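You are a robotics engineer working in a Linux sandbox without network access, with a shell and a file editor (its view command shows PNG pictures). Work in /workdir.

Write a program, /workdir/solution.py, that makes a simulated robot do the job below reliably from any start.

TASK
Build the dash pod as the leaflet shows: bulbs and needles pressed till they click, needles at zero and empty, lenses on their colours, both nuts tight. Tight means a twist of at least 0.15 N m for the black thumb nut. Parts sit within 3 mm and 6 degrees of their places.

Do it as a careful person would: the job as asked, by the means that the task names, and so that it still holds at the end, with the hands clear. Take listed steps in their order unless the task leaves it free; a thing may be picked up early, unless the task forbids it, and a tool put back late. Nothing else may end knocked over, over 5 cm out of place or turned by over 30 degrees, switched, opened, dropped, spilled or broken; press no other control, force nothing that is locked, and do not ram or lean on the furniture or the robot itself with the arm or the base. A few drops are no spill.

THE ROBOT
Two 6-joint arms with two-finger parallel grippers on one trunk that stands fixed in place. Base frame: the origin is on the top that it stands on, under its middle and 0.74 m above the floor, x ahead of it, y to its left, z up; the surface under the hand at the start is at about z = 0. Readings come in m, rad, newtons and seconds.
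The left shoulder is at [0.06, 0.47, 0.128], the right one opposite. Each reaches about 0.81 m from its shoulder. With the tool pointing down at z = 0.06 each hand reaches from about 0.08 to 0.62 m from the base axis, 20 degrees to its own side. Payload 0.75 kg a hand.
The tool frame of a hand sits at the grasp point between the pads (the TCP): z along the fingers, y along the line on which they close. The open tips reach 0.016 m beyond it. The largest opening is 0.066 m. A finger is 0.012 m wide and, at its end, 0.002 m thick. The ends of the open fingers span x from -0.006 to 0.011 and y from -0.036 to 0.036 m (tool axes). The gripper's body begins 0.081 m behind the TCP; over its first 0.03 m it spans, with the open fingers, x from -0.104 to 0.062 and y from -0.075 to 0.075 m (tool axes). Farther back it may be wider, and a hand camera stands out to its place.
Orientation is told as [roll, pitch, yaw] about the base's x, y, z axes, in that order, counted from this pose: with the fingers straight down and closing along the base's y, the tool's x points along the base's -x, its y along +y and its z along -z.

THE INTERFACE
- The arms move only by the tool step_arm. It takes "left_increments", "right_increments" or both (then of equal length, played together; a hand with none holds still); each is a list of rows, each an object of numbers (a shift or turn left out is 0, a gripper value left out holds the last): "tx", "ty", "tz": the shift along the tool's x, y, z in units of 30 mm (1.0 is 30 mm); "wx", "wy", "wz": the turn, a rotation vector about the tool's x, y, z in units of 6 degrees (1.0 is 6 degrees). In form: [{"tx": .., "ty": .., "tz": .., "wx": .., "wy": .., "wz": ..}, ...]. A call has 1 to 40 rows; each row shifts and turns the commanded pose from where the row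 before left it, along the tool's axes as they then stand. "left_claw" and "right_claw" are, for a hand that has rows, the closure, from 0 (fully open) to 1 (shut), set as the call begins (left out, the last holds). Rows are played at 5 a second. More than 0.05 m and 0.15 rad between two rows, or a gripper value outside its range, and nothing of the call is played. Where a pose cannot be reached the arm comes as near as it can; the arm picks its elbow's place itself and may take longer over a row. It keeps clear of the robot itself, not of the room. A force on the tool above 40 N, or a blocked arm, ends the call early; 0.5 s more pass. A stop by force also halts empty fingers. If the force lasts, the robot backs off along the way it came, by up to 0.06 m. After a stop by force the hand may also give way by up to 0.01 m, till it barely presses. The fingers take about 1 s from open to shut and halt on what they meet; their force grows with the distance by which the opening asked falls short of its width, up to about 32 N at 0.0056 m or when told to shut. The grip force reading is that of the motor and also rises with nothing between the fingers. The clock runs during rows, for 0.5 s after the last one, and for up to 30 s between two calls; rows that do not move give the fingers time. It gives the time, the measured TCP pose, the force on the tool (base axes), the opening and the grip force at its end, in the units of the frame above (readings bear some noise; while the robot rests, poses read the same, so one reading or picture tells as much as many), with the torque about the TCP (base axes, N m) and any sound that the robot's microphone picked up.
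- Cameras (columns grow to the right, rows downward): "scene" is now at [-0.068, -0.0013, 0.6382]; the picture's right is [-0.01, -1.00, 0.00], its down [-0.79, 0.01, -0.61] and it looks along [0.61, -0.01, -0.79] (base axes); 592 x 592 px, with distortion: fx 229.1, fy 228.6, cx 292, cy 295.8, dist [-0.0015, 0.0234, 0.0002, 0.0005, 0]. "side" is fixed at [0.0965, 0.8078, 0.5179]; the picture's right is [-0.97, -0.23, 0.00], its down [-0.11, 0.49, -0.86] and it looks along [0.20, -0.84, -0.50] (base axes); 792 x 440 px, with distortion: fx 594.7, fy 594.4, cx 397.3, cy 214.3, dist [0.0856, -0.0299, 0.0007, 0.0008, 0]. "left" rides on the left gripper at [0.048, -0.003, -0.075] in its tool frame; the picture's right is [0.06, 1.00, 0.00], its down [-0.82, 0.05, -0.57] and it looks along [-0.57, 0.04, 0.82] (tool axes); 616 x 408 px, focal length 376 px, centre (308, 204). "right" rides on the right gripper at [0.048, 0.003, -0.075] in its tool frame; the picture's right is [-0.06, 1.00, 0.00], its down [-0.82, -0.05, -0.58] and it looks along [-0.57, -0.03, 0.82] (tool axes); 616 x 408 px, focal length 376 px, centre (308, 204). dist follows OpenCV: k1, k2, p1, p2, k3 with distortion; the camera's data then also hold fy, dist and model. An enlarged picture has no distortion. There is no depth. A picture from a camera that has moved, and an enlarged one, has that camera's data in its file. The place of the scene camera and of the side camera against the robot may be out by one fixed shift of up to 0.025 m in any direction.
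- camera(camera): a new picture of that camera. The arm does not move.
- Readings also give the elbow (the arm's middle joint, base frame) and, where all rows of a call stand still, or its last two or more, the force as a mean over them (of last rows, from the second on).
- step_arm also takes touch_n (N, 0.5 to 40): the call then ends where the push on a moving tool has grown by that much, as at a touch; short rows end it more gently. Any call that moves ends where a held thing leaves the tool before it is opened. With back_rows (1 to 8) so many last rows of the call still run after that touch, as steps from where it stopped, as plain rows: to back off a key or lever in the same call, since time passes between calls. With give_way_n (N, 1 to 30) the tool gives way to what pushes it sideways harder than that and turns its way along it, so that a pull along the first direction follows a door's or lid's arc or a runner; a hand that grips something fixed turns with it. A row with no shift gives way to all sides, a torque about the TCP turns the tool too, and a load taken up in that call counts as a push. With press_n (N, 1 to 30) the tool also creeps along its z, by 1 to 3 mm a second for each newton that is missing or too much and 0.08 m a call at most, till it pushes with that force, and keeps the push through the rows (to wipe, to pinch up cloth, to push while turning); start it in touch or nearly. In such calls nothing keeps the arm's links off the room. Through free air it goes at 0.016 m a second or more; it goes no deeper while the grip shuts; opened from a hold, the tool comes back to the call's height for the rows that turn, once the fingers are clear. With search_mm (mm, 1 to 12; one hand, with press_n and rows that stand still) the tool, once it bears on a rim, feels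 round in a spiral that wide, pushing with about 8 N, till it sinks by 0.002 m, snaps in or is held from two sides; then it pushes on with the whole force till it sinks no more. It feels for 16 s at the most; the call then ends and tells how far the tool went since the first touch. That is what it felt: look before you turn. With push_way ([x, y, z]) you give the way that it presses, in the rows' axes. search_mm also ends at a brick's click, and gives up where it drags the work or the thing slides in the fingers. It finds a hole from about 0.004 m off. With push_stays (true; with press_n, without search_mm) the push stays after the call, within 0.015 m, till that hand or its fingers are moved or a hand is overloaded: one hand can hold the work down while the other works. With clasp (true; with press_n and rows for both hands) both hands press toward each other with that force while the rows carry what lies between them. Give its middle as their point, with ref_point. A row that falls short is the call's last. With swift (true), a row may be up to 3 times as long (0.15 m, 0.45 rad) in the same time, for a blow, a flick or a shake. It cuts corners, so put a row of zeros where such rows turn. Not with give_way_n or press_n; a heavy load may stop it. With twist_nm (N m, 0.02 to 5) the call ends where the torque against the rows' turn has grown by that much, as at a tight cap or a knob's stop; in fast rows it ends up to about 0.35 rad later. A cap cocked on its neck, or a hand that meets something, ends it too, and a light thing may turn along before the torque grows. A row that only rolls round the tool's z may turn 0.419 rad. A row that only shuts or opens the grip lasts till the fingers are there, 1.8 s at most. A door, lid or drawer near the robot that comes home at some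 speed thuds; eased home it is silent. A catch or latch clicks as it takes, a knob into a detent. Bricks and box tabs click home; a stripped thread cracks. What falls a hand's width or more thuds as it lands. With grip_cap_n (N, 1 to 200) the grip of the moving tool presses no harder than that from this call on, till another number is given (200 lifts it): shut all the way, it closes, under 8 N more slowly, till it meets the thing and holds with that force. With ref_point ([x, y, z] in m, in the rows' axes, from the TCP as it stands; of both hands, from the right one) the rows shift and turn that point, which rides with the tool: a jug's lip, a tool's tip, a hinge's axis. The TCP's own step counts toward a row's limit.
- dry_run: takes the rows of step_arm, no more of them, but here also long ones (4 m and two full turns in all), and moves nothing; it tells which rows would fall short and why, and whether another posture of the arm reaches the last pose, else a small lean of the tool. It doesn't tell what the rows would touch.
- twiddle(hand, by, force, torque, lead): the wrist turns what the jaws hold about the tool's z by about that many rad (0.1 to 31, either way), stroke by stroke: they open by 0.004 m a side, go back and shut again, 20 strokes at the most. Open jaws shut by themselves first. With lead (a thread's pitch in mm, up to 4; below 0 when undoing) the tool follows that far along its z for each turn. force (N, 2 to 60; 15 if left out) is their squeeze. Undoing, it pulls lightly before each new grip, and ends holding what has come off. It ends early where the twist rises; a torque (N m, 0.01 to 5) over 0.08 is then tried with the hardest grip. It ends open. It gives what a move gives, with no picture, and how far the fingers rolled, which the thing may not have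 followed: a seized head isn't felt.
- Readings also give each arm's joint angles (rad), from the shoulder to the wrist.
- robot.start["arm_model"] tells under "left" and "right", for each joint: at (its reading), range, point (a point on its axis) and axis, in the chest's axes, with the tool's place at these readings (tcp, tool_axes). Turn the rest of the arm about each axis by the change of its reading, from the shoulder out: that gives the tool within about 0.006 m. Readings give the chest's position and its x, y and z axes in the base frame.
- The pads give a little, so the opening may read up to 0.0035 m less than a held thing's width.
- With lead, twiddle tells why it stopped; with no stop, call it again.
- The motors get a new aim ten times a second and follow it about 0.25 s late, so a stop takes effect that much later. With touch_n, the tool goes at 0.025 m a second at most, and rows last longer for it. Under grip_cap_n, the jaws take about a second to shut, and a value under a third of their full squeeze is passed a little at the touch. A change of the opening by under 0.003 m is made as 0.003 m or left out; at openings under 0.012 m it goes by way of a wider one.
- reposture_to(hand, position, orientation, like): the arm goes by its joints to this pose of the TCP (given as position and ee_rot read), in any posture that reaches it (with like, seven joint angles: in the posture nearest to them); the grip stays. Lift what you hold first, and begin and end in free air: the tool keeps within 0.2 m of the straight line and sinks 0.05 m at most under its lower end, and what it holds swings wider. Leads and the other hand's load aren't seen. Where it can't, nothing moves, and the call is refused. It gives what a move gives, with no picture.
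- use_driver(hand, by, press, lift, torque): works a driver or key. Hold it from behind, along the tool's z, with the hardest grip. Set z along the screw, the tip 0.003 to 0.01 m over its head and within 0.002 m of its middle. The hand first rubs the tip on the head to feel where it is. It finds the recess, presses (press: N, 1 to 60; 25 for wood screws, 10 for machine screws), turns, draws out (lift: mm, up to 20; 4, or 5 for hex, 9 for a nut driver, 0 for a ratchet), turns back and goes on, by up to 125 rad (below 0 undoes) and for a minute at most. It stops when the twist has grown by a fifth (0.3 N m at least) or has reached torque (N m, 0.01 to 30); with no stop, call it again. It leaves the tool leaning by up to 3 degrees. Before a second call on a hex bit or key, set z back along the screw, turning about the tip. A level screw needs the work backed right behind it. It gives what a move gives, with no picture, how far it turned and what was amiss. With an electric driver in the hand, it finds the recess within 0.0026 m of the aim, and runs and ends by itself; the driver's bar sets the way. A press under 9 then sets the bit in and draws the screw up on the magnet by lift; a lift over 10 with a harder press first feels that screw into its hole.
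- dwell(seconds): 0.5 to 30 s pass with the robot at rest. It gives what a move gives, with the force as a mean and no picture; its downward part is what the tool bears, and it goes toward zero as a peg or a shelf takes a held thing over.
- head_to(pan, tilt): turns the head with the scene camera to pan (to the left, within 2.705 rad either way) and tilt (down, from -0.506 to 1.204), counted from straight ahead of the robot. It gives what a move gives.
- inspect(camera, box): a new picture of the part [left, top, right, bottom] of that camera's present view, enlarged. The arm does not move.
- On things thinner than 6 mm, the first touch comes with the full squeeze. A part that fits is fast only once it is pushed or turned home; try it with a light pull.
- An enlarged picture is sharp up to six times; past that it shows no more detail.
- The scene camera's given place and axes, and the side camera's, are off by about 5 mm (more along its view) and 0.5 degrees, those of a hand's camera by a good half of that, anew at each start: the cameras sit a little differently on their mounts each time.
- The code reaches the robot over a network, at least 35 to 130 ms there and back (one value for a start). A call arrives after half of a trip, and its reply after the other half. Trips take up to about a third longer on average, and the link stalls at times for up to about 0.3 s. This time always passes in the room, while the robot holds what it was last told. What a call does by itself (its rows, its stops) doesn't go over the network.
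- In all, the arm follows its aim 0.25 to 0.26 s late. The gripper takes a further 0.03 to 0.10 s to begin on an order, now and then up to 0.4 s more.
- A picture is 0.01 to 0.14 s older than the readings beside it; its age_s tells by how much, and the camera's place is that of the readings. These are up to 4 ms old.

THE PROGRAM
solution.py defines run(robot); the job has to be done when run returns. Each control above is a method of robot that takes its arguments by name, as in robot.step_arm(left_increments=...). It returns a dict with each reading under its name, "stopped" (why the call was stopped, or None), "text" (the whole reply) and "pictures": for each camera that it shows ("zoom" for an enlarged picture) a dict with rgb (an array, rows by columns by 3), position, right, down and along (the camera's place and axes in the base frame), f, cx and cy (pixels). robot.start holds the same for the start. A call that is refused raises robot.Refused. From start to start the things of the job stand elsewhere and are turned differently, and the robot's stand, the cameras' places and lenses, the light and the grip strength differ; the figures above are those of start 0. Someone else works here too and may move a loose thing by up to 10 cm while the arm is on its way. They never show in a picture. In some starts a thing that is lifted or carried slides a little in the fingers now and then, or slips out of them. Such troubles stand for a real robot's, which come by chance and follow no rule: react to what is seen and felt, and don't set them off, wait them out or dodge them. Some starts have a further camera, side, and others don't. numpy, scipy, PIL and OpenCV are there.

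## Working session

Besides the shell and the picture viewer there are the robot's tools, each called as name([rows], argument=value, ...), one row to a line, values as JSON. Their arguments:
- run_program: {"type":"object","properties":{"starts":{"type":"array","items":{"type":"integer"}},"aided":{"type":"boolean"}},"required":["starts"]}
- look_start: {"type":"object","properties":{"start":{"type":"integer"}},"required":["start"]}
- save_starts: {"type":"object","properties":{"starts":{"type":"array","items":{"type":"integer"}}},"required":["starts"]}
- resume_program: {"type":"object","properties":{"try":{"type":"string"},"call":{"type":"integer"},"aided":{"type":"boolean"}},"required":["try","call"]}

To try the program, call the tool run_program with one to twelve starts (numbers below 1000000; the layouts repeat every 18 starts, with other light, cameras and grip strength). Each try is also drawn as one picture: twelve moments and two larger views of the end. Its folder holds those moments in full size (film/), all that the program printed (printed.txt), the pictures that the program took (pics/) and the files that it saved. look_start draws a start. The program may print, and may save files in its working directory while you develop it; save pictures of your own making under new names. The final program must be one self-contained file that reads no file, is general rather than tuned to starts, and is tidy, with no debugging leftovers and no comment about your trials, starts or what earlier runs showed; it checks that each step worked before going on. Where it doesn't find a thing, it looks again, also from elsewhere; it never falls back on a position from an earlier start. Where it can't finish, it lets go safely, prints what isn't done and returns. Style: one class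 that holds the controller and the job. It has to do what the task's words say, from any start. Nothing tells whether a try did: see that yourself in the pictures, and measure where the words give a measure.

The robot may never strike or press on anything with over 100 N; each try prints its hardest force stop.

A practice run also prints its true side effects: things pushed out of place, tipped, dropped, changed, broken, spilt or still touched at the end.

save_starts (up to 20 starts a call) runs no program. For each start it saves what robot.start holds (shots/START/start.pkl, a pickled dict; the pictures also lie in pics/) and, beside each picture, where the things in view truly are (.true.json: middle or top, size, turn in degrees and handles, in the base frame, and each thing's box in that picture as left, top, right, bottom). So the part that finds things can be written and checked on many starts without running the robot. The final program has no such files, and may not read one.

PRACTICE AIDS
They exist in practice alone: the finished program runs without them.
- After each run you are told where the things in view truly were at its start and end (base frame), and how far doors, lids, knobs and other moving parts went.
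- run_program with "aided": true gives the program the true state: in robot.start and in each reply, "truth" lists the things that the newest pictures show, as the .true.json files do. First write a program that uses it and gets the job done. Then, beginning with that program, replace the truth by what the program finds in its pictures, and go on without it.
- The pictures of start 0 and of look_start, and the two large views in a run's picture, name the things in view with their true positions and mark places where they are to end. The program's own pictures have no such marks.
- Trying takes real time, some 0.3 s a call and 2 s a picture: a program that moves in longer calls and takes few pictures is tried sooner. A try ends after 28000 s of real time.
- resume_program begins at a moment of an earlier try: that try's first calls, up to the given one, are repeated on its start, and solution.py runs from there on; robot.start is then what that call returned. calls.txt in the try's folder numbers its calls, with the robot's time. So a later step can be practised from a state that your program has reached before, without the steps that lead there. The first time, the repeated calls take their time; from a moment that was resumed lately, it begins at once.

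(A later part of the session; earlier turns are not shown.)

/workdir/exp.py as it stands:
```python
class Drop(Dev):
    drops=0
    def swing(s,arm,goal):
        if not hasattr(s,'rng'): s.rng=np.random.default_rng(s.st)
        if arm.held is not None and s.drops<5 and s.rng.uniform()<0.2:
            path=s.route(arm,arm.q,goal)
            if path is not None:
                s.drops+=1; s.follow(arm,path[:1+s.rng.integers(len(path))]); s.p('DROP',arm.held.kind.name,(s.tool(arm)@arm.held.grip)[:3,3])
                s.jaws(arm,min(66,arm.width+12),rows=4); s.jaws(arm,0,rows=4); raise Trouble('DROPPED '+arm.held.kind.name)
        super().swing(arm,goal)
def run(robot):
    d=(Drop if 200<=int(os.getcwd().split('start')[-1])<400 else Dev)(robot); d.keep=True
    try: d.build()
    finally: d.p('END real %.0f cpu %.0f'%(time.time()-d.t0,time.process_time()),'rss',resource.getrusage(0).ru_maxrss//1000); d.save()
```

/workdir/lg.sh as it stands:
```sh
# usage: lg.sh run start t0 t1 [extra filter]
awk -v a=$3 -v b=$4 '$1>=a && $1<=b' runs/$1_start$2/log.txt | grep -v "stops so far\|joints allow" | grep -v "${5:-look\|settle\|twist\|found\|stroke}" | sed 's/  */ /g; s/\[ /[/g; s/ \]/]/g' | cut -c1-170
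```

View /workdir/tmp/m.png

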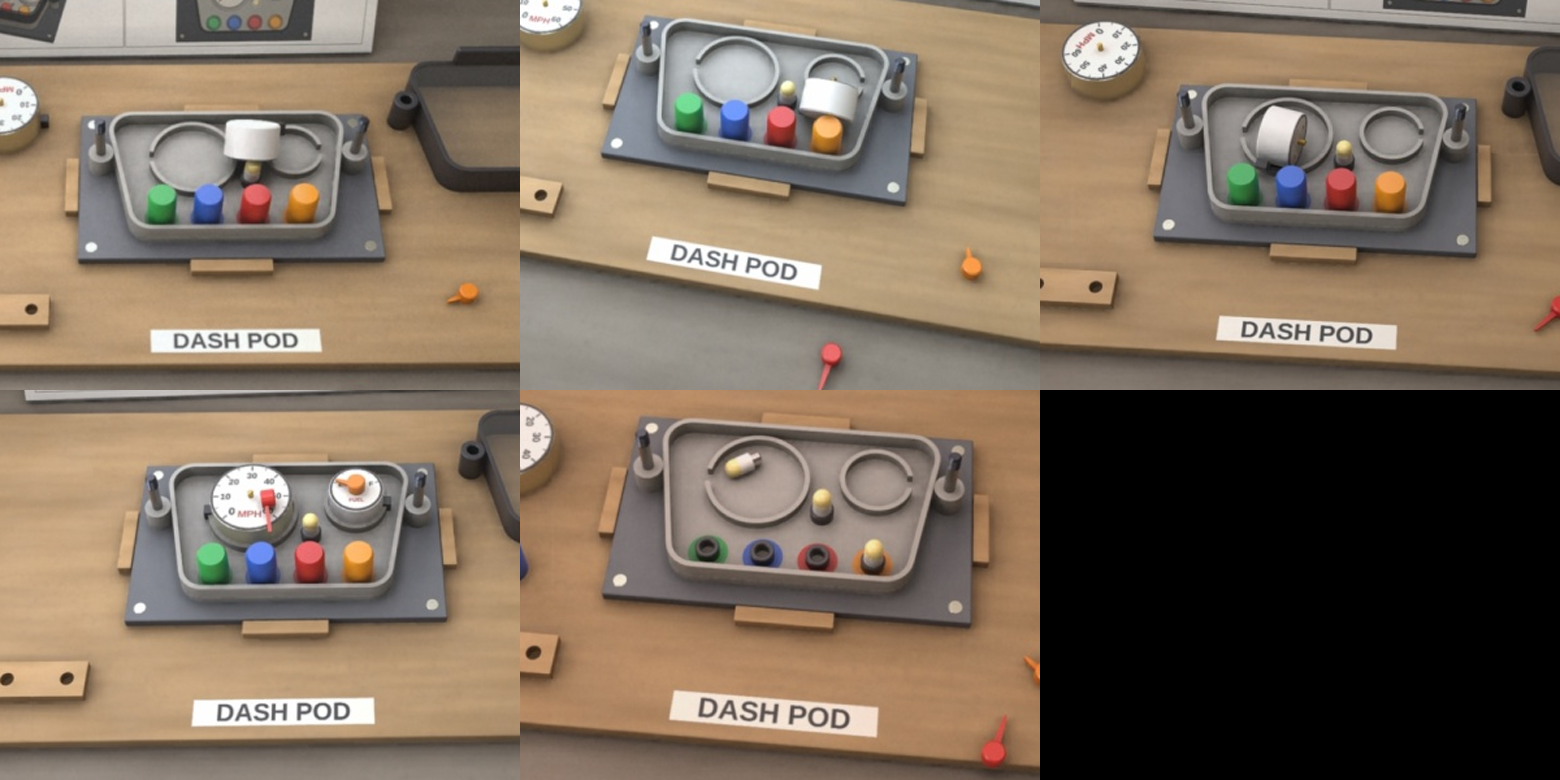

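```bash
cd /workdir && grep -l "left the tool" runs/*/log.txt runs/*/printed.txt | cut -d/ -f2 | sort -u | tr '\n' ' '; sh lg.sh 042 91 932 965 'look\|settle' | grep speedo | cut -c1-150; cat src/37_parts.py src/36_grasp.py
```

```text
024_start7 042_start102 042_start91 947 seat #100 speedometer s0.12 l0.12 c0.36 [324] moved [3. -2.8 -0. 0. -0. -83.9] at [26. 26. 26.] err [-60. -144.7 13.7] tilt 0/0 yaw 6/-140.0 BAD
947 found #102 speedometer [90. 171.29 26.44] lean 1 share 0.84 col 0.87
947 ===== speedometer
947 grasp speedometer left lean 10 cost 4.2 
963 refit #107 speedometer s0.79 l0.80 c0.88 [340, 293] moved [-0.8 -0.3 1. -0.5 -0.2 0.1] at [86.7 168.8 12.7] err [0.2 -0. 0.4] tilt 1/0 yaw 40/-140
# ---------------------------------------------------------------- the parts

def turned(profile, x=0.0, y=0.0):
    """Corners of a round solid with this profile of radii and heights."""
    return np.vstack([np.c_[ring(x, y, radius, 40)[:-1], np.full(40, z)] for radius, z in profile])


def outside(planes, points):
    """About how far points lie outside a convex solid."""
    return (points @ planes[:, :3].T + planes[:, 3]).max(-1)


def pierced(planes, points, rays):
    """How far along their rays points enter a convex solid, and how far along they leave it."""
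    rate = rays @ planes[:, :3].T
    far = -(points @ planes[:, :3].T + planes[:, 3]) / np.where(np.abs(rate) < 1e-9, 1e-9, rate)
    return np.where(rate <= -1e-9, far, -np.inf).max(-1), np.where(rate > -1e-9, far, np.inf).min(-1)


def solid(corners, colour, spacing):
    """A convex piece: its planes, its edges with the normals on either side, and dots on its faces."""
    hull, edges = ConvexHull(corners), []
    normals = hull.equations[:, :3]
    for i, (triangle, neighbours) in enumerate(zip(hull.simplices, hull.neighbors)):
        for k, j in enumerate(neighbours):
            if i < j and normals[i] @ normals[j] < 0.9999:
                rows = edge_points(corners[np.delete(triangle, k)], None, 0, spacing)
                edges.append(np.c_[rows, np.tile(np.r_[normals[i], normals[j], normals[i] @ normals[j] < 0.8], (len(rows), 1))])
    triangles = corners[hull.simplices]
    areas = np.cumsum(np.linalg.norm(np.cross(*np.moveaxis(triangles[:, 1:] - triangles[:, :1], 1, 0)), axis=1) / 2)
    faces = np.searchsorted(areas, np.arange(0, areas[-1], 2 * spacing ** 2))
    shares = np.random.default_rng(0).dirichlet(np.ones(3), len(faces))
    return Record(corners=corners, planes=np.unique(hull.equations.round(6), axis=0), edges=np.vstack(edges), volume=hull.volume,
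                  dots=np.c_[(triangles[faces] * shares[..., None]).sum(1), normals[faces]], colour=colour)


def printed(edges, up=1):
    """Edges that lie on a part's top face, or on its bottom face."""
    return np.c_[edges[:, :6], up * edges[:, 6], np.tile((0, 0, up, 0, 0, up, 1), (len(edges), 1))]


def spot(outline, z, colour):
    """A patch of colour on a part's top face, or at a height of zero on its bottom face."""
    return Record(corners=np.c_[outline, np.full(len(outline), z)], colour=colour, up=1 if z else -1)


def attitudes(leans, count, rolls=(0,)):
    """Ways for a part to lie: with its axis at these angles to the vertical, toward so many sides."""
    return [spin('z', heading) @ spin('y', np.radians(lean)) @ spin('z', np.radians(roll))
            for lean in leans for roll in rolls for heading in np.arange(count) * 2 * np.pi / count]


def make_kind(name, shapes, marks, spacing, **facts):
    """A kind of part, with its origin in the middle of its underside.

    width, band and pivot: how wide it is where it is pinched, between which heights, and round which axis.
    mouth and clear: how far above its seat it has to find its way in, and is clear of what it goes over.
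    """
    pieces = [solid(corners, colour, spacing) for corners, colour in shapes]
    corners = np.vstack([piece.corners for piece in pieces])
    kind = Record(name=name, spacing=spacing, pieces=pieces, edges=np.vstack([piece.edges for piece in pieces] + marks),
                  skin=np.vstack([corners[::3]] + [piece.dots[::6, :3] for piece in pieces]),
                  mass=np.average([piece.corners.mean(0) for piece in pieces], 0, [piece.volume for piece in pieces]),
                  middle=(corners.min(0) + corners.max(0)) / 2, size=np.ptp(corners, axis=0).max(), length=corners[:, 2].max(),
                  **{'pivot': (0.0, 0.0), 'round': False, 'turns': False, 'clicks': False, 'clear': facts['mouth'],
                     'sway': 0.1, 'spots': [], 'even': False, **facts})
    kind.grasps, kind.grasp_costs = grasp_table(kind)
    return kind


def bulb_kind():
    shapes = [(turned([(3, 0), (4, 1), (4, 7)]), 'metal'), (turned([(5.85, 7), (5.85, 16)]), 'white'),
              (turned([(5.75, 16), (5.75, 19), (5.07, 21.8), (3.5, 23.5), (0.3, 24.4)]), 'yellow')]
    return make_kind('bulb', shapes, [], 1.2, width=11.7, band=(7, 18), mouth=7.0, round=True, clicks=True,
                     colours=('yellow', 'white'), rests=attitudes((0, 180), 1) + attitudes((55, 90, 125), 16))


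def lens_kind(colour):
    shapes = [(turned([(10.5, 0), (10.5, 28), (9, 30.5)]), colour)]
    marks = [printed(circle_points(0, 0, 0, 8.3, -1, 30), -1)]
    return make_kind(colour + ' lens', shapes, marks, 1.8, width=21.0, band=(2, 28), mouth=8.0, clear=26.0, round=True,
                     spots=[spot(ring(0, 0, 7.5), 0, 'hole')], colours=(colour,), even=True,
                     rests=attitudes((0, 180), 1) + attitudes((65, 90, 115), 16))


def gauge_kind(name, radius, colour, ticks, word):
    shapes = [(turned([(radius - 0.15, 0), (radius - 0.15, 23.2)]), colour),
              (turned([(radius - 2.1, 23.2), (radius - 2.1, 23.7)]), 'white'),
              (turned([(2, 23.7), (2, 29), (1.5, 29.5)]), 'brass'),
              (prism(box(radius - 1, radius + 6, -3.8, 3.8), 0, 8.1), 'black')]
    marks = [printed(circle_points(0, 0, 23.7, radius - 2.1, 1, 60))]
    for tick in np.radians(ticks):
        line = carry(spin('z', tick), np.c_[box(radius - 5.2, radius - 2.6, -0.4, 0.4), np.full(5, 23.7)])
        marks += [printed(edge_points(line[i:i + 2], None, -1, 0.8)) for i in (0, 2)]
    return make_kind(name, shapes, marks, radius / 10, width=2.0 * radius, band=(1, 23), mouth=7.0, clear=12.0, turns=True,
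                     spots=[spot(word, 23.7, 'print')], colours=('white',),
                     rests=attitudes((0, 180), 1) + attitudes((22, 90), 12))


def needle_kind(name, length, colour):
    blade = np.array([(5, -2.06), (length, -0.75), (length, 0.75), (5, 2.06)])
    shapes = [(turned([(6.5, 0), (6.5, 9), (5.5, 10)]), colour), (prism(blade, 2, 4.6), colour)]
    marks = [printed(circle_points(0, 0, 0, 2.3, -1, 14), -1)]
    return make_kind(name, shapes, marks, 1.0, width=13.0, band=(0, 9), mouth=6.0, clicks=True, turns=True,
                     spots=[spot(ring(0, 0, 2.0), 0, 'bore')], colours=(colour,),
                     rests=attitudes((0, 180), 60) + attitudes((90,), 16, (75, -75)))


def nut_kind():
    shapes = [(turned([(9.4, 0), (9.4, 3)]), 'black'), (turned([(11.4, 3), (11.9, 3.6), (11.9, 13.2), (11.2, 14)]), 'black')]
    marks = [printed(circle_points(0, 0, 0, 4.35, 0, 24), -1), printed(circle_points(0, 0, 13.9, 4.35, 0, 24))]
    return make_kind('nut', shapes, marks, 1.5, width=24.0, band=(3.5, 13), mouth=2.0, round=True, sway=0.03,
                     colours=('black',), even=True, rests=attitudes((0, 180), 1) + attitudes((35, 90, 145), 12))


def cover_kind():
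    shapes = [(prism(pod_outline(0.3), 0, 27.2), 'black'), (prism(box(60.3, 65.7, -54.7, 54.7), 27.2, 43.7), 'black')]
    shapes += [(turned([(9.2, 0), (9.2, 27.3)], x, y), 'black') for x, y in STUDS]
    marks = [printed(circle_points(x, y, 27.3, 4.7, 0, 16)) for x, y in STUDS]
    marks += [printed(edge_points(pod_outline(3.0), 27.2, 1, 4.0))]
    return make_kind('cover', shapes, marks, 4.0, width=6.0, band=(30, 43), mouth=36.0, pivot=(63.0, 0.0), sway=0.003,
                     spots=[spot(pod_outline(4.0), 27.2, 'glass')], colours=('black',), rests=attitudes((0,), 60))


def parts_list():
    """The parts in the order of the leaflet, each with the pose in which it has to end."""
    bulb, nut = bulb_kind(), nut_kind()
    seats = [(bulb, shift(*SOCKETS[i], SOCKET_TOP - 7)) for i in (3, 4, 2, 1, 0)]
    seats += [(lens_kind(colour), shift(*place, POD_FLOOR)) for colour, place in zip(LENS_COLOURS, SOCKETS)][::-1]
    fuel, speed = (shift(x, y, POD_FLOOR) @ spin('z', notch) for x, y, _, notch in RINGS)
    seats += [(gauge_kind('fuel gauge', 20, 'pale', (20, 160), box(-5.5, 5.5, -12, -8.3)), fuel),
              (gauge_kind('speedometer', 30, 'brass', range(-225, 46, 45), box(-8.5, 8.5, 12.7, 18.6)), speed),
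              (needle_kind('short needle', 16, 'orange'), fuel @ shift(z=24.0) @ spin('z', np.radians(160))),
              (needle_kind('long needle', 26, 'red'), speed @ shift(z=24.0) @ spin('z', np.radians(45))),
              (cover_kind(), shift(z=WALL_TOP))]
    seats += [(nut, shift(x, y, EAR_TOP)) for x, y in STUDS]
    return [Record(kind=kind, seat=seat, pose=None, grip=None, width=kind.width, done=False, clicked=False) for kind, seat in seats]


def paint_part(heights, kind, pose):
    """Raises a height map to the top of a part."""
    for piece in kind.pieces:
        corners = carry(pose, piece.corners)
        low = np.clip(np.floor(corners[:, :2].min(0) - MAP_CORNER).astype(int), 0, MAP_SHAPE)
        high = np.clip(np.ceil(corners[:, :2].max(0) - MAP_CORNER).astype(int) + 1, 0, MAP_SHAPE)
        cells = np.mgrid[low[0]:high[0], low[1]:high[1]].reshape(2, -1)
        floor = carry(inverse(pose), np.c_[cells.T + MAP_CORNER, np.zeros(cells.shape[1])])
        enter, leave = pierced(piece.planes - (0, 0, 0, 0.2), floor, pose[None, 2, :3])
        heights[tuple(cells)] = np.maximum(heights[tuple(cells)], np.where(enter < leave, leave, 0))


def shown_edges(view, kind, pose, heights):
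    """The edges of a part that a view shows, in the bench frame."""
    edges = kind.edges
    rays = unit(carry(inverse(pose), view.pose[None, :3, 3]) - edges[:, :3])
    first, second = (rays * edges[:, 7:10]).sum(1) > 0, (rays * edges[:, 10:13]).sum(1) > 0
    shown = np.flatnonzero((first != second) | (first & (edges[:, 13] > 0)))
    for piece in kind.pieces:
        enter, leave = pierced(piece.planes + (0, 0, 0, 0.12), edges[shown, :3], rays[shown])
        shown = shown[np.maximum(enter, 0) >= leave]
    edges = np.c_[carry(pose, edges[shown, :3]), edges[shown, 3:6] @ pose[:3, :3].T, edges[shown, 6]]
    edges = edges[in_picture(view, edges[:, :3])]
    return edges if heights is None else edges[unhidden(view, edges[:, :3] + (0, 0, 1.0), heights)]


def fit_part(views, kind, pose, heights, spread, reaches, step=np.zeros(6)):
    """Moves a part, from a step beside a pose on, till its edges lie on those of some views.

    Gives the pose, the length of edge in sight and the share of it that was met: in all, and in the last view.
    """
    to_middle = shift(*kind.middle)
    guess = pose @ to_middle
    middle, prior = nudge(guess, step), np.linalg.inv(spread)
    for reach in reaches:
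        sets, met, seen = [], np.zeros(len(views)), np.full(len(views), 1e-6)
        for i, view in enumerate(views):
            edges = shown_edges(view, kind, middle @ inverse(to_middle), heights)
            pixels = max(1.5, reach * view.f / np.linalg.norm(middle[:3, 3] - view.pose[:3, 3]))
            if len(edges) >= 12:
                runs = np.linalg.norm(np.cross(edges[:, 3:6], unit(edges[:, :3] - view.pose[:3, 3])), axis=1)
                sets.append((i, carry(inverse(middle), edges[:, :3]), runs, pixels, *find_edges(view, edges, pixels)))
        for _ in range(3):
            information, pull = prior, prior @ gap(middle, guess)
            for i, local, runs, pixels, found, normal, clear in sets:
                points = carry(middle, local)
                miss = ((found - project(views[i], points)) * normal).sum(1)
                weight = 0.6 * runs / kind.spacing * clear / (1 + (miss / (0.3 * pixels)) ** 2) ** 2
                terms = pixel_terms(views[i], points, normal, middle[:3, 3])
                information, pull = information + terms.T @ (terms * weight[:, None]), pull + terms.T @ (weight * miss)
                met[i], seen[i] = (runs * clear * (np.abs(miss) < 0.5 * pixels)).sum(), runs.sum()
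            middle = nudge(middle, np.linalg.solve(information, pull))
    miss = gap(guess, middle)
    return Record(pose=middle @ inverse(to_middle), seen=seen.sum(), share=met.sum() / seen.sum(), last=met[-1] / seen[-1],
                  surprise=np.sqrt(miss @ prior @ miss))


def spread_along(axes, shifts, turns):
    """The covariance of a pose that is uncertain by so much along and about the axes of another."""
    both = np.kron(np.eye(2), axes[:3, :3])
    return both @ np.diag(np.r_[shifts, turns] ** 2) @ both.T


# ---------------------------------------------------------------- grasps

TIP, PAD_MIDDLE, PLAY, RAKE, BUMP = 15.9, 3.4, 3.0, 18.0, 25.0
TURNS = np.radians(np.arange(0, 360, 15))
FINE_TURNS = np.radians(np.arange(0, 360, 3))
LEANS = np.radians([0, 180] + [lean * way for lean in (10, 20, 30, 38, 45, 52, 70, 90, 110, 128, 142, 160) for way in (1, -1)])
LEAN_LIMITS = np.radians([-52, 39])
PROBES = np.array([(along, across, 0.0) for along, across in [(0, 0)] * 4 + [
    (1.4, 0), (-1.4, 0), (0, 1.2), (0, -1.2), (2.8, 0), (-2.8, 0), (0, 0), (4.2, 0), (-4.2, 0)]])
PAD = shift(PAD_MIDDLE, 0.0, TIP - 3)


def opening(width):
    """How wide the fingers stand before they take something this wide, and after they let it go."""
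    return min(66.0, max(width + 2 * PLAY, 14.0))


def by_ends(grasps):
    """Whether the fingers close along a part's axis."""
    return np.abs(grasps[..., 2, 1]) > 0.7


def grasp_table(kind):
    """Tool poses in a part's frame, by turn about its axis and by variant, and how poorly each holds it."""
    low, high = kind.band
    heights = np.linspace(low + 2.5, high - 2.5, 3 if high - low < 15 else 4)
    lean, height, depth = (values.ravel() for values in np.meshgrid(LEANS, heights, (1.5, 4.5), indexing='ij'))
    across = np.where((lean == 0) & (kind.name == 'nut'), 0.0, PAD_MIDDLE)
    variants = shift(z=height) @ spin('y', lean) @ DOWN @ shift(-across, 0.0, depth - TIP)
    line = carry(inverse(variants), np.linspace((0, 0, low), (0, 0, high), int(2 * (high - low))))
    back = TIP - line[..., 2]
    touch = 0.5 * ((back > 0) & (back < 12) & (np.abs(line[..., 0] - PAD_MIDDLE) < 5 + 0.2 * back)).sum(1)
    costs = np.where(touch >= 4, 12 / np.maximum(touch, 1), np.inf) + 0.1 * (4.5 - depth)
    if kind.round:
        way, across, depth = (values.ravel() for values in np.meshgrid((1, -1), (-3, 0, 3), (2.5, 4.5)))
        ends = shift(z=kind.length / 2) @ spin('x', way * np.pi / 2) @ shift(across - PAD_MIDDLE, 0.0, depth - TIP)
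        variants, costs = np.vstack([variants, ends]), np.r_[costs, 3 + 0.5 * np.abs(across) - 0.4 * depth]
    grasps = shift(*kind.pivot) @ spin('z', TURNS)[:, None] @ variants
    costs = np.tile(costs, (len(TURNS), 1))
    if kind.name == 'cover':
        costs[np.abs(np.cos(TURNS)) > 0.01] = np.inf
        costs[:, np.cos(lean) < 0] = np.inf
    fingers = np.vstack([finger for width in (opening(kind.width), kind.width + 1) for finger in on_fingers(FINGER_END[::2], width)])
    for piece in kind.pieces:
        if piece.corners[:, 0].max() > kind.width / 2 + 1 and piece.corners[:, 2].max() < 31:
            for turn in range(len(TURNS)):
                alive = np.flatnonzero(np.isfinite(costs[turn]))
                gaps = outside(piece.planes, carry(grasps[turn, alive], fingers)).min(1, initial=9.0)
                costs[turn, alive] += np.where(gaps > 1.0, 1.5 / np.maximum(gaps, 1.0), np.inf)
    return grasps, costs


def lean_of(grasps):
    """The angle, about the line on which the fingers close, between a tool and a part's axis."""
    return np.arctan2(grasps[..., 2, 0], -grasps[..., 2, 2]) * ~by_ends(grasps)


def level(kind, pose):
    """A round part's pose, turned about its own axis till its y axis lies level."""
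    return pose @ spin('z', kind.round * np.arctan2(pose[2, 1], pose[2, 0]))


def turned_like(kind, pose, model):
    """A round part's pose, turned about its own axis to be as near as it can to another."""
    turn = pose[:3, :3].T @ model[:3, :3]
    return pose @ spin('z', kind.round * np.arctan2(turn[1, 0] - turn[0, 1], turn[0, 0] + turn[1, 1]))


def pinched(kind, grip):
    """How a part ends in the hand, once the fingers have squared and centred it."""
    ends = by_ends(inverse(grip))
    middle = shift(*kind.pivot, kind.length / 2 if ends else np.mean(kind.band))
    pose = grip @ middle
    line = pose[:3, 0 if kind.name == 'cover' else 2]
    turn = np.cross(line, unit(line * ((0, 1, 0) if ends or kind.name == 'cover' else (1, 0, 1))))
    return nudge(pose, np.r_[0, -pose[1, 3], 0, turn]) @ inverse(middle)


def over_top(kind, pose, grasp):
    """How far a hand has to be drawn up from a grasp for its fingertips to be over the part."""
    skin = carry(pose, kind.skin)
    tips = carry(pose @ grasp, np.vstack(on_fingers(FINGER[:4], 0.0)))
    near = np.linalg.norm(skin[:, :2] - tips[:, :2].mean(0), axis=1) < kind.width / 2 + 8
    return max(skin[near, 2].max() + 2 - tips[:, 2].min(), 7.0)


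def raised(tool, height):
    """A tool's pose drawn up by a height (or by many), along the faces of its fingers if they slant."""
    way = unit(np.array([0, 0, 1.0]) - (abs(tool[2, 1]) > 0.1) * tool[2, 1] * tool[:3, 1])
    return shift(*np.multiply.outer(way, height)) @ tool
```

```bash
cd /workdir && ls && wc -l src/*.py devx.py exp.py && cat mk.sh && ls runs | tail -20
```

```text
an.py
cal.py
devbase.py
devx.py
ed.py
ev.sh
exp.py
exp_full.py
exp_nut.py
fd.py
fingfit.py
fn.py
fn1.py
fn2.py
fn3.py
fn4.py
fn5.py
fn6.py
ft.py
ftfit.py
grid.py
ident.py
kin.py
kinerr.py
kinerr2.py
kinerr3.py
lagfit.py
lagfit2.py
lay.py
lg.sh
m1.py
mk.sh
mont.py
pano
pf1.py
pf2.py
pfit.py
pics
plot.py
pn.py
podfit.py
podfit2.py
podfit3.py
runs
shots
solution.py
src
start0
t.py
t2.py
t3.py
tmp
vt.py
vv.py
   128 src/10_geom.py
    60 src/11_arm.py
   127 src/20_bench.py
   142 src/30_view.py
    76 src/35_room.py
    92 src/36_grasp.py
   202 src/37_parts.py
   274 src/38_find.py
   422 src/50_ctrl.py
   116 src/60_plan.py
   310 src/70_hand.py
    85 src/75_nut.py
    87 src/80_job.py
    84 devx.py
    14 exp.py
  2219 total
cat src/*.py devx.py exp.py > solution.py
041_start88
041_start91
041_start99
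042_start100
042_start102
042_start103
042_start104
042_start105
042_start88
042_start90
042_start91
043_start103
044_start102
044_start200
044_start201
044_start202
044_start203
044_start204
044_start206
044_start91
```

```bash
cd /workdir && cat src/00*.py src/10_geom.py src/11_arm.py src/20_bench.py 2>/dev/null
```

```text
"""Builds the dash pod: five bulbs, four lenses, two gauges, two needles, the cover and two nuts.

Lengths are in mm. Poses are 4 x 4 matrices in the bench frame, whose origin lies on the table
under the middle of the board. Both arms and all cameras are tied to that frame by fitting the
edges of the board and the pod to their pictures.
"""
from contextlib import suppress
from types import SimpleNamespace as Record

import cv2
import numpy as np
from scipy.spatial import ConvexHull
from scipy.spatial.transform import Rotation

cv2.setNumThreads(1)


# ---------------------------------------------------------------- geometry

def shift(x=0.0, y=0.0, z=0.0):
    x, y, z = np.broadcast_arrays(x, y, z)
    pose = np.tile(np.eye(4), x.shape + (1, 1))
    pose[..., :3, 3] = np.stack([x, y, z], -1)
    return pose


def spin(axis, angle):
    """Turn about the axis 'x', 'y' or 'z' by an angle (or an array of angles) in radians."""
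    i, j = {'x': (1, 2), 'y': (2, 0), 'z': (0, 1)}[axis]
    pose = np.tile(np.eye(4), np.shape(angle) + (1, 1))
    pose[..., i, i] = pose[..., j, j] = np.cos(angle)
    pose[..., j, i] = np.sin(angle)
    pose[..., i, j] = -np.sin(angle)
    return pose


def frame(rotation, position):
    pose = np.eye(4)
    pose[:3, :3], pose[:3, 3] = rotation, position
    return pose


def inverse(pose):
    return np.linalg.inv(pose)


def carry(pose, points):
    """Points (n x 3) given in the frame of a pose, or of many poses, in the outer frame."""
    return points @ np.swapaxes(pose[..., :3, :3], -1, -2) + pose[..., None, :3, 3]


def nudge(pose, step):
    """Shifts a pose by step[:3] and turns it about its own origin by step[3:], in outer axes."""
    return frame(Rotation.from_rotvec(step[3:]).as_matrix() @ pose[:3, :3], pose[:3, 3] + step[:3])


def gap(start, end):
    """The step that nudges one pose into another."""
    turn = end[..., :3, :3] @ np.swapaxes(start[..., :3, :3], -1, -2)
    return np.concatenate([end[..., :3, 3] - start[..., :3, 3], Rotation.from_matrix(turn).as_rotvec()], -1)


def flat(pose):
    """A pose without its height and tilt."""
    return shift(*pose[:2, 3]) @ spin('z', np.arctan2(pose[1, 0], pose[0, 0]))


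def unit(vector):
    return vector / (np.linalg.norm(vector, axis=-1, keepdims=True) + 1e-12)


def wrap(angle):
    return (angle + np.pi) % (2 * np.pi) - np.pi


# ---------------------------------------------------------------- the arms

DOWN = np.diag([-1.0, 1.0, -1.0, 1.0])
UPPER_ARM, ELBOW_BEND = np.hypot(59.55, 300.0), np.arctan2(59.55, 300.0)
FOREARM, HAND = 300.0, 199.7
JOINT_LOW = np.array([-3.05, -1.81, 0.45, -3.0, 0.25, -3.0])
JOINT_HIGH = np.array([3.05, 1.22, 3.05, 3.0, 2.15, 3.0])
PARK = np.array([-0.55, -0.7, 2.25, 0.0, 1.45, 0.0])


def told_pose(position, angles):
    """A tool pose from its position (m) and its roll, pitch and yaw."""
    return frame(Rotation.from_euler('xyz', angles).as_matrix(), np.array(position) * 1000) @ DOWN


def links(side, q):
    """Frames of the six joints and the tool in the base frame; side is 1 (left) or -1 (right)."""
    q = np.moveaxis(q, -1, 0)
    waist = shift(60.0, 470.0 * side, 128.0) @ spin('z', -side * q[0])
    shoulder = waist @ spin('y', q[1])
    elbow = shoulder @ shift(59.55, 0.0, 300.0) @ spin('y', q[2])
    forearm = elbow @ shift(z=FOREARM) @ spin('z', -side * q[3])
    wrist = forearm @ spin('y', q[4])
    roll = wrist @ spin('z', -side * q[5])
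    return waist, shoulder, elbow, forearm, wrist, roll, roll @ shift(z=HAND)


def forward(side, q):
    return links(side, q)[-1]


def backward(side, tool):
    """Joint angles for tool poses; NaN where out of reach."""
    x, y, z = np.moveaxis(tool[..., :3, 3] - HAND * tool[..., :3, 2] - (60.0, 470.0 * side, 128.0), -1, 0)
    heading, reach = np.arctan2(y, x), np.hypot(x, y)
    cosine = (reach ** 2 + z ** 2 - UPPER_ARM ** 2 - FOREARM ** 2) / (2 * UPPER_ARM * FOREARM)
    elbow = np.arccos(np.where(np.abs(cosine) < 1, cosine, np.nan))
    lift = np.arctan2(reach, z) - np.arctan2(FOREARM * np.sin(elbow), UPPER_ARM + FOREARM * cosine)
    rest = np.swapaxes(spin('z', heading) @ spin('y', lift + elbow), -1, -2) @ tool
    return np.stack([-side * heading, lift - ELBOW_BEND, elbow + ELBOW_BEND,
                     -side * np.arctan2(rest[..., 1, 2], rest[..., 0, 2]),
                     np.arccos(np.clip(rest[..., 2, 2], -1, 1)),
                     -side * np.arctan2(rest[..., 2, 1], -rest[..., 2, 0])], -1)


def jacobian(side, q):
    """Tool step (mm, rad) for each radian of each joint."""
    *joints, tool = links(side, q)
    axes = [joint[..., :3, 1] if i in (1, 2, 4) else -side * joint[..., :3, 2] for i, joint in enumerate(joints)]
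    return np.stack([np.concatenate([np.cross(axis, tool[..., :3, 3] - joint[..., :3, 3]), axis], -1)
                     for axis, joint in zip(axes, joints)], -1)


def gravity_torques(side, q):
    """Torque (N m) that the arm's weight puts on each joint."""
    *joints, tool = links(side, q)
    elbow, wrist = joints[2][..., :3, 3], joints[4][..., :3, 3]
    weights = [(8.0, elbow), (4.4, wrist), (7.4, tool[..., :3, 3] - 90 * tool[..., :3, 2])]
    torques = []
    for i, joint in enumerate(joints):
        axis = joint[..., :3, 1] if i in (1, 2, 4) else -side * joint[..., :3, 2]
        lever = sum(weight * (place - joint[..., :3, 3]) for weight, place in weights[min(max(i - 1, 0), 2):])
        torques.append((axis[..., 1] * lever[..., 0] - axis[..., 0] * lever[..., 1]) / 1000)
    return np.stack(torques, -1)


# The errors of an arm: where the bench lies (6), joint offsets (6), sag of the joints (6), the
# pose of the hand on the wrist (6), and what is left over in the present posture (6).
ERROR_SPREAD = np.r_[25, 25, 2, 0.002, 0.002, 0.03, [0.04] * 6, 0, 0.002, 0.004, 0.005, 0.005, 0,
                     [1.0] * 3, [0.005] * 3, [0.2] * 3, [0.0008] * 3]


def true_pose(arm, q, errors=None):
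    """Where the tool really is, in the bench frame, when the joints read q."""
    errors = arm.errors if errors is None else errors
    bent = q + errors[6:12] + errors[12:18] * gravity_torques(arm.side, q)
    return nudge(np.eye(4), errors[:6]) @ arm.base @ forward(arm.side, bent) @ hand_error(errors)


def hand_error(errors):
    return nudge(np.eye(4), errors[18:24] + errors[24:])


def joints_for(arm, tool):
    """What the joints have to read for the tool to be at these poses of the bench frame."""
    base = nudge(np.eye(4), arm.errors[:6]) @ arm.base
    q = backward(arm.side, inverse(base) @ tool @ inverse(hand_error(arm.errors))) - arm.errors[6:12]
    return q - arm.errors[12:18] * gravity_torques(arm.side, q)


def slack(q):
    """How far postures keep clear of the joints' ends and of the straight wrist; NaN if out of reach."""
    return np.minimum(q - JOINT_LOW, JOINT_HIGH - q).min(-1)


# A joint stays behind its aim by a sag and by friction (rad), both of which grow with its load (per N m).
SAG, LOAD_SAG = np.array([[0, 1.4, -1.4, 0, 0.85, 0], [0, 2.57, 2.56, 11.5, 2.7, 0]]) / 1000
FRICTION, LOAD_FRICTION = np.array([[1.85, 3.1, 3.95, 1.7, 2.7, 3.0], [0, 1.51, 0.93, 3.0, 1.9, 0]]) / 1000
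STIFFNESS = np.array([55.0, 250.0, 220.0, 55.0, 70.0, 30.0])


def aim_for(side, q, way):
    """The aim that brings the joints to a posture when each of them moves that way (1, 0 or -1)."""
    load = gravity_torques(side, q)
    return q - SAG - LOAD_SAG * load + way * (FRICTION + LOAD_FRICTION * np.abs(load))


def kalman(mean, spread, terms, surprise, noise):
    gain = np.linalg.solve(terms @ spread @ terms.T + noise, terms @ spread).T
    spread = spread - gain @ terms @ spread
    return mean + gain @ surprise, (spread + spread.T) / 2


# ---------------------------------------------------------------- the bench

BOARD_TOP, RACK_FLOOR, POD_FLOOR, SOCKET_TOP, WALL_TOP, STUD_TOP = 12.0, 12.8, 26.0, 34.0, 38.0, 74.0
SOCKETS = [(-27.0, 51.0), (-27.0, 17.0), (-27.0, -17.0), (-27.0, -51.0), (6.0, -17.0)]
LENS_COLOURS = ['green', 'blue', 'red', 'orange']
STUDS = [(26.0, 96.0), (26.0, -96.0)]
RINGS = [(32.0, -50.0, 20.2, -np.pi / 2), (26.0, 26.0, 30.2, np.pi / 2)]
RACK_HOLES = [(-100.0, 145.0 + 40 * i) for i in range(5)]
LEAFLET_HALF, LEAFLET_SLOPE = 213.0, 1.9
EAR_TOP, THREAD, PITCH, TIGHT, STROKE = 65.3, 7.5, 1.25, 0.15, 5.6
MAP_CORNER, MAP_SHAPE = np.array([-400.0, -650.0]), (800, 1300)


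def ring(x, y, radius, count=24, start=0.0, end=2 * np.pi):
    angle = np.linspace(start, end, count + 1)
    return np.c_[x + radius * np.cos(angle), y + radius * np.sin(angle)]


def box(x0, x1, y0, y1):
    return np.array([(x0, y0), (x1, y0), (x1, y1), (x0, y1), (x0, y0)], float)


def prism(outline, low, high):
    return np.vstack([np.c_[outline, np.full(len(outline), z)] for z in (low, high)])


def pod_outline(inset=0.0):
    """The rounded trapezium of the pod's wall."""
    corners = [(-25.7, -57.8, -180, -100.7), (47.8, -71.7, -100.7, 0), (47.8, 71.7, 0, 100.7), (-25.7, 57.8, 100.7, 180)]
    line = np.vstack([ring(x, y, 18.3 - inset, 6, *np.radians([start, end])) for x, y, start, end in corners])
    return np.vstack([line, line[:1]])


def edge_points(line, z, contrast, spacing):
    """Rows of middle, run and contrast (1: lighter on the left, -1: darker, 0: either) for the bits of a line."""
    line = np.c_[line, np.full(len(line), z)] if line.shape[1] == 2 else line
    rows = []
    for a, b in zip(line, line[1:]):
        count = max(1, int(np.linalg.norm(b - a) / spacing))
        rows += [np.r_[a + (b - a) * (i + 0.5) / count, (b - a) / count, contrast] for i in range(count)]
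    return np.array(rows)


def circle_points(x, y, z, radius, contrast, count, start=0.0, end=2 * np.pi):
    angle = start + (end - start) * (np.arange(count) + 0.5) / count
    cos, sin, one, bit = radius * np.cos(angle), radius * np.sin(angle), np.ones(count), (end - start) / count
    return np.c_[x + cos, y + sin, z * one, -sin * bit, cos * bit, 0 * one, contrast * one]


WORK_AREA = box(-270, 250, -510, 510)
LOOKOUTS = [(60, 30), (110, 200), (60, 380), (-120, 300), (-160, 100),
            (60, -30), (110, -200), (60, -380), (-120, -300), (-160, -100)]


def bench_edges():
    edges = [edge_points(box(-139.3, 139.3, -349.3, 349.3), BOARD_TOP, 1, 10),
             edge_points(box(-58.6, 77.7, -112.5, 112.5), 19.8, 0, 7),
             edge_points(box(-112.45, -87.5, 132.5, 317.4), 19.8, 1, 8),
             edge_points(box(-131.1, -112.9, -60.25, 60.25), 12.2, 1, 6),
             edge_points(pod_outline(), WALL_TOP, 1, 5), edge_points(pod_outline(3.5), WALL_TOP, -1, 5)]
    for x, y in SOCKETS:
        edges += [circle_points(x, y, 33.25, 7.5, 0, 16), circle_points(x, y, 32.75, 4.37, -1, 12)]
    edges += [circle_points(x, y, 26.25, 12.37, 0, 24) for x, y in SOCKETS[:4]]
    for x, y, radius, notch in RINGS:
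        edges += [circle_points(x, y, 33.0, radius + wall, contrast, int(1.4 * radius), notch + 0.25, notch + 6.03)
                  for wall, contrast in ((0.0, -1), (3.33, 1))]
    edges += [circle_points(x, y, 38.1, 9.56, 1, 16) for x, y in STUDS]
    edges += [circle_points(x, y, 20.3, 4.2, 1, 10) for x in (-47.95, 68.1) for y in (-103.0, 103.0)]
    edges += [circle_points(x, y, 19.8, 4.4, -1, 10) for x, y in RACK_HOLES]
    return np.vstack(edges)


def paint(heights, outline, top):
    """Sets a height map (one cell to the mm) to a height within an outline."""
    cv2.fillPoly(heights, [np.round((outline - MAP_CORNER)[:, ::-1] * 16).astype(np.int32)], float(top), shift=4)


def height_at(heights, points):
    cell = np.clip(np.rint(points[..., :2] - MAP_CORNER).astype(np.int32), 0, np.array(MAP_SHAPE) - 1)
    return heights[cell[..., 0], cell[..., 1]]


def bench_heights():
    heights = np.zeros(MAP_SHAPE, np.float32)
    shapes = [(box(-139, 139, -349, 349), BOARD_TOP), (box(-112, -88, 133, 317), 19.8), (box(-70, 88, -30, 30), 19.8),
              (box(-16, 35, -123, 123), 19.8), (box(-58, 77, -112, 112), 19.8),
              (pod_outline(0.4), WALL_TOP), (pod_outline(3.6), POD_FLOOR)]
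    for x, y, radius, _ in RINGS:
        shapes += [(ring(x, y, radius + 2.9, 48), 33.0), (ring(x, y, radius, 48), POD_FLOOR)]
    for x, y in SOCKETS:
        shapes += [(ring(x, y, 7.0), 33.25), (ring(x, y, 4.6), POD_FLOOR)]
    shapes += [(ring(x, y, 4.6), RACK_FLOOR) for x, y in RACK_HOLES]
    for x, y in STUDS:
        shapes += [(ring(x, y, 9.0), WALL_TOP), (ring(x, y, 4.0), STUD_TOP)]
    for outline, top in shapes:
        paint(heights, outline, top)
    return heights


def foot_edges(side):
    """Where a foot of the robot stands out against the table for its head, in the base frame."""
    line = np.array([(102, 44, 8), (102, -44, 8), (41, -105, 4), (-42, -105, 0), (-89, -58, 0)]) + (60, 470, 0)
    return edge_points(line * (1.0, side, 1.0), None, side, 4)


def fixtures(base):
    """The corners of the robot's feet, shoulders and mast."""
    shapes = [(ring(0, 0, 56), 48), (ring(-10, 0, 40), 150)]
    for y in (470, -470):
        shapes += [(ring(60, y, 117, 8, np.pi / 8, 17 * np.pi / 8), 11), (ring(60, y, 72), 170)]
    return [carry(base, prism(outline, 0, top)) for outline, top in shapes]


def surroundings(base, leaflet):
    """The height map of the bench with the leaflet behind it and the robot's mast and feet."""
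    heights = BENCH_HEIGHTS.copy()
    for x in range(-4, 170, 4):
        outline = np.c_[box(x, 220, -LEAFLET_HALF - 4, LEAFLET_HALF + 4), np.zeros(5)]
        paint(heights, carry(leaflet, outline)[:, :2], min(LEAFLET_SLOPE * (x + 8), 300))
    for corners in fixtures(base):
        paint(heights, cv2.convexHull(np.float32(corners[:, :2]))[:, 0], corners[:, 2].max())
    return heights


BENCH_EDGES, BENCH_HEIGHTS = bench_edges(), bench_heights()
```

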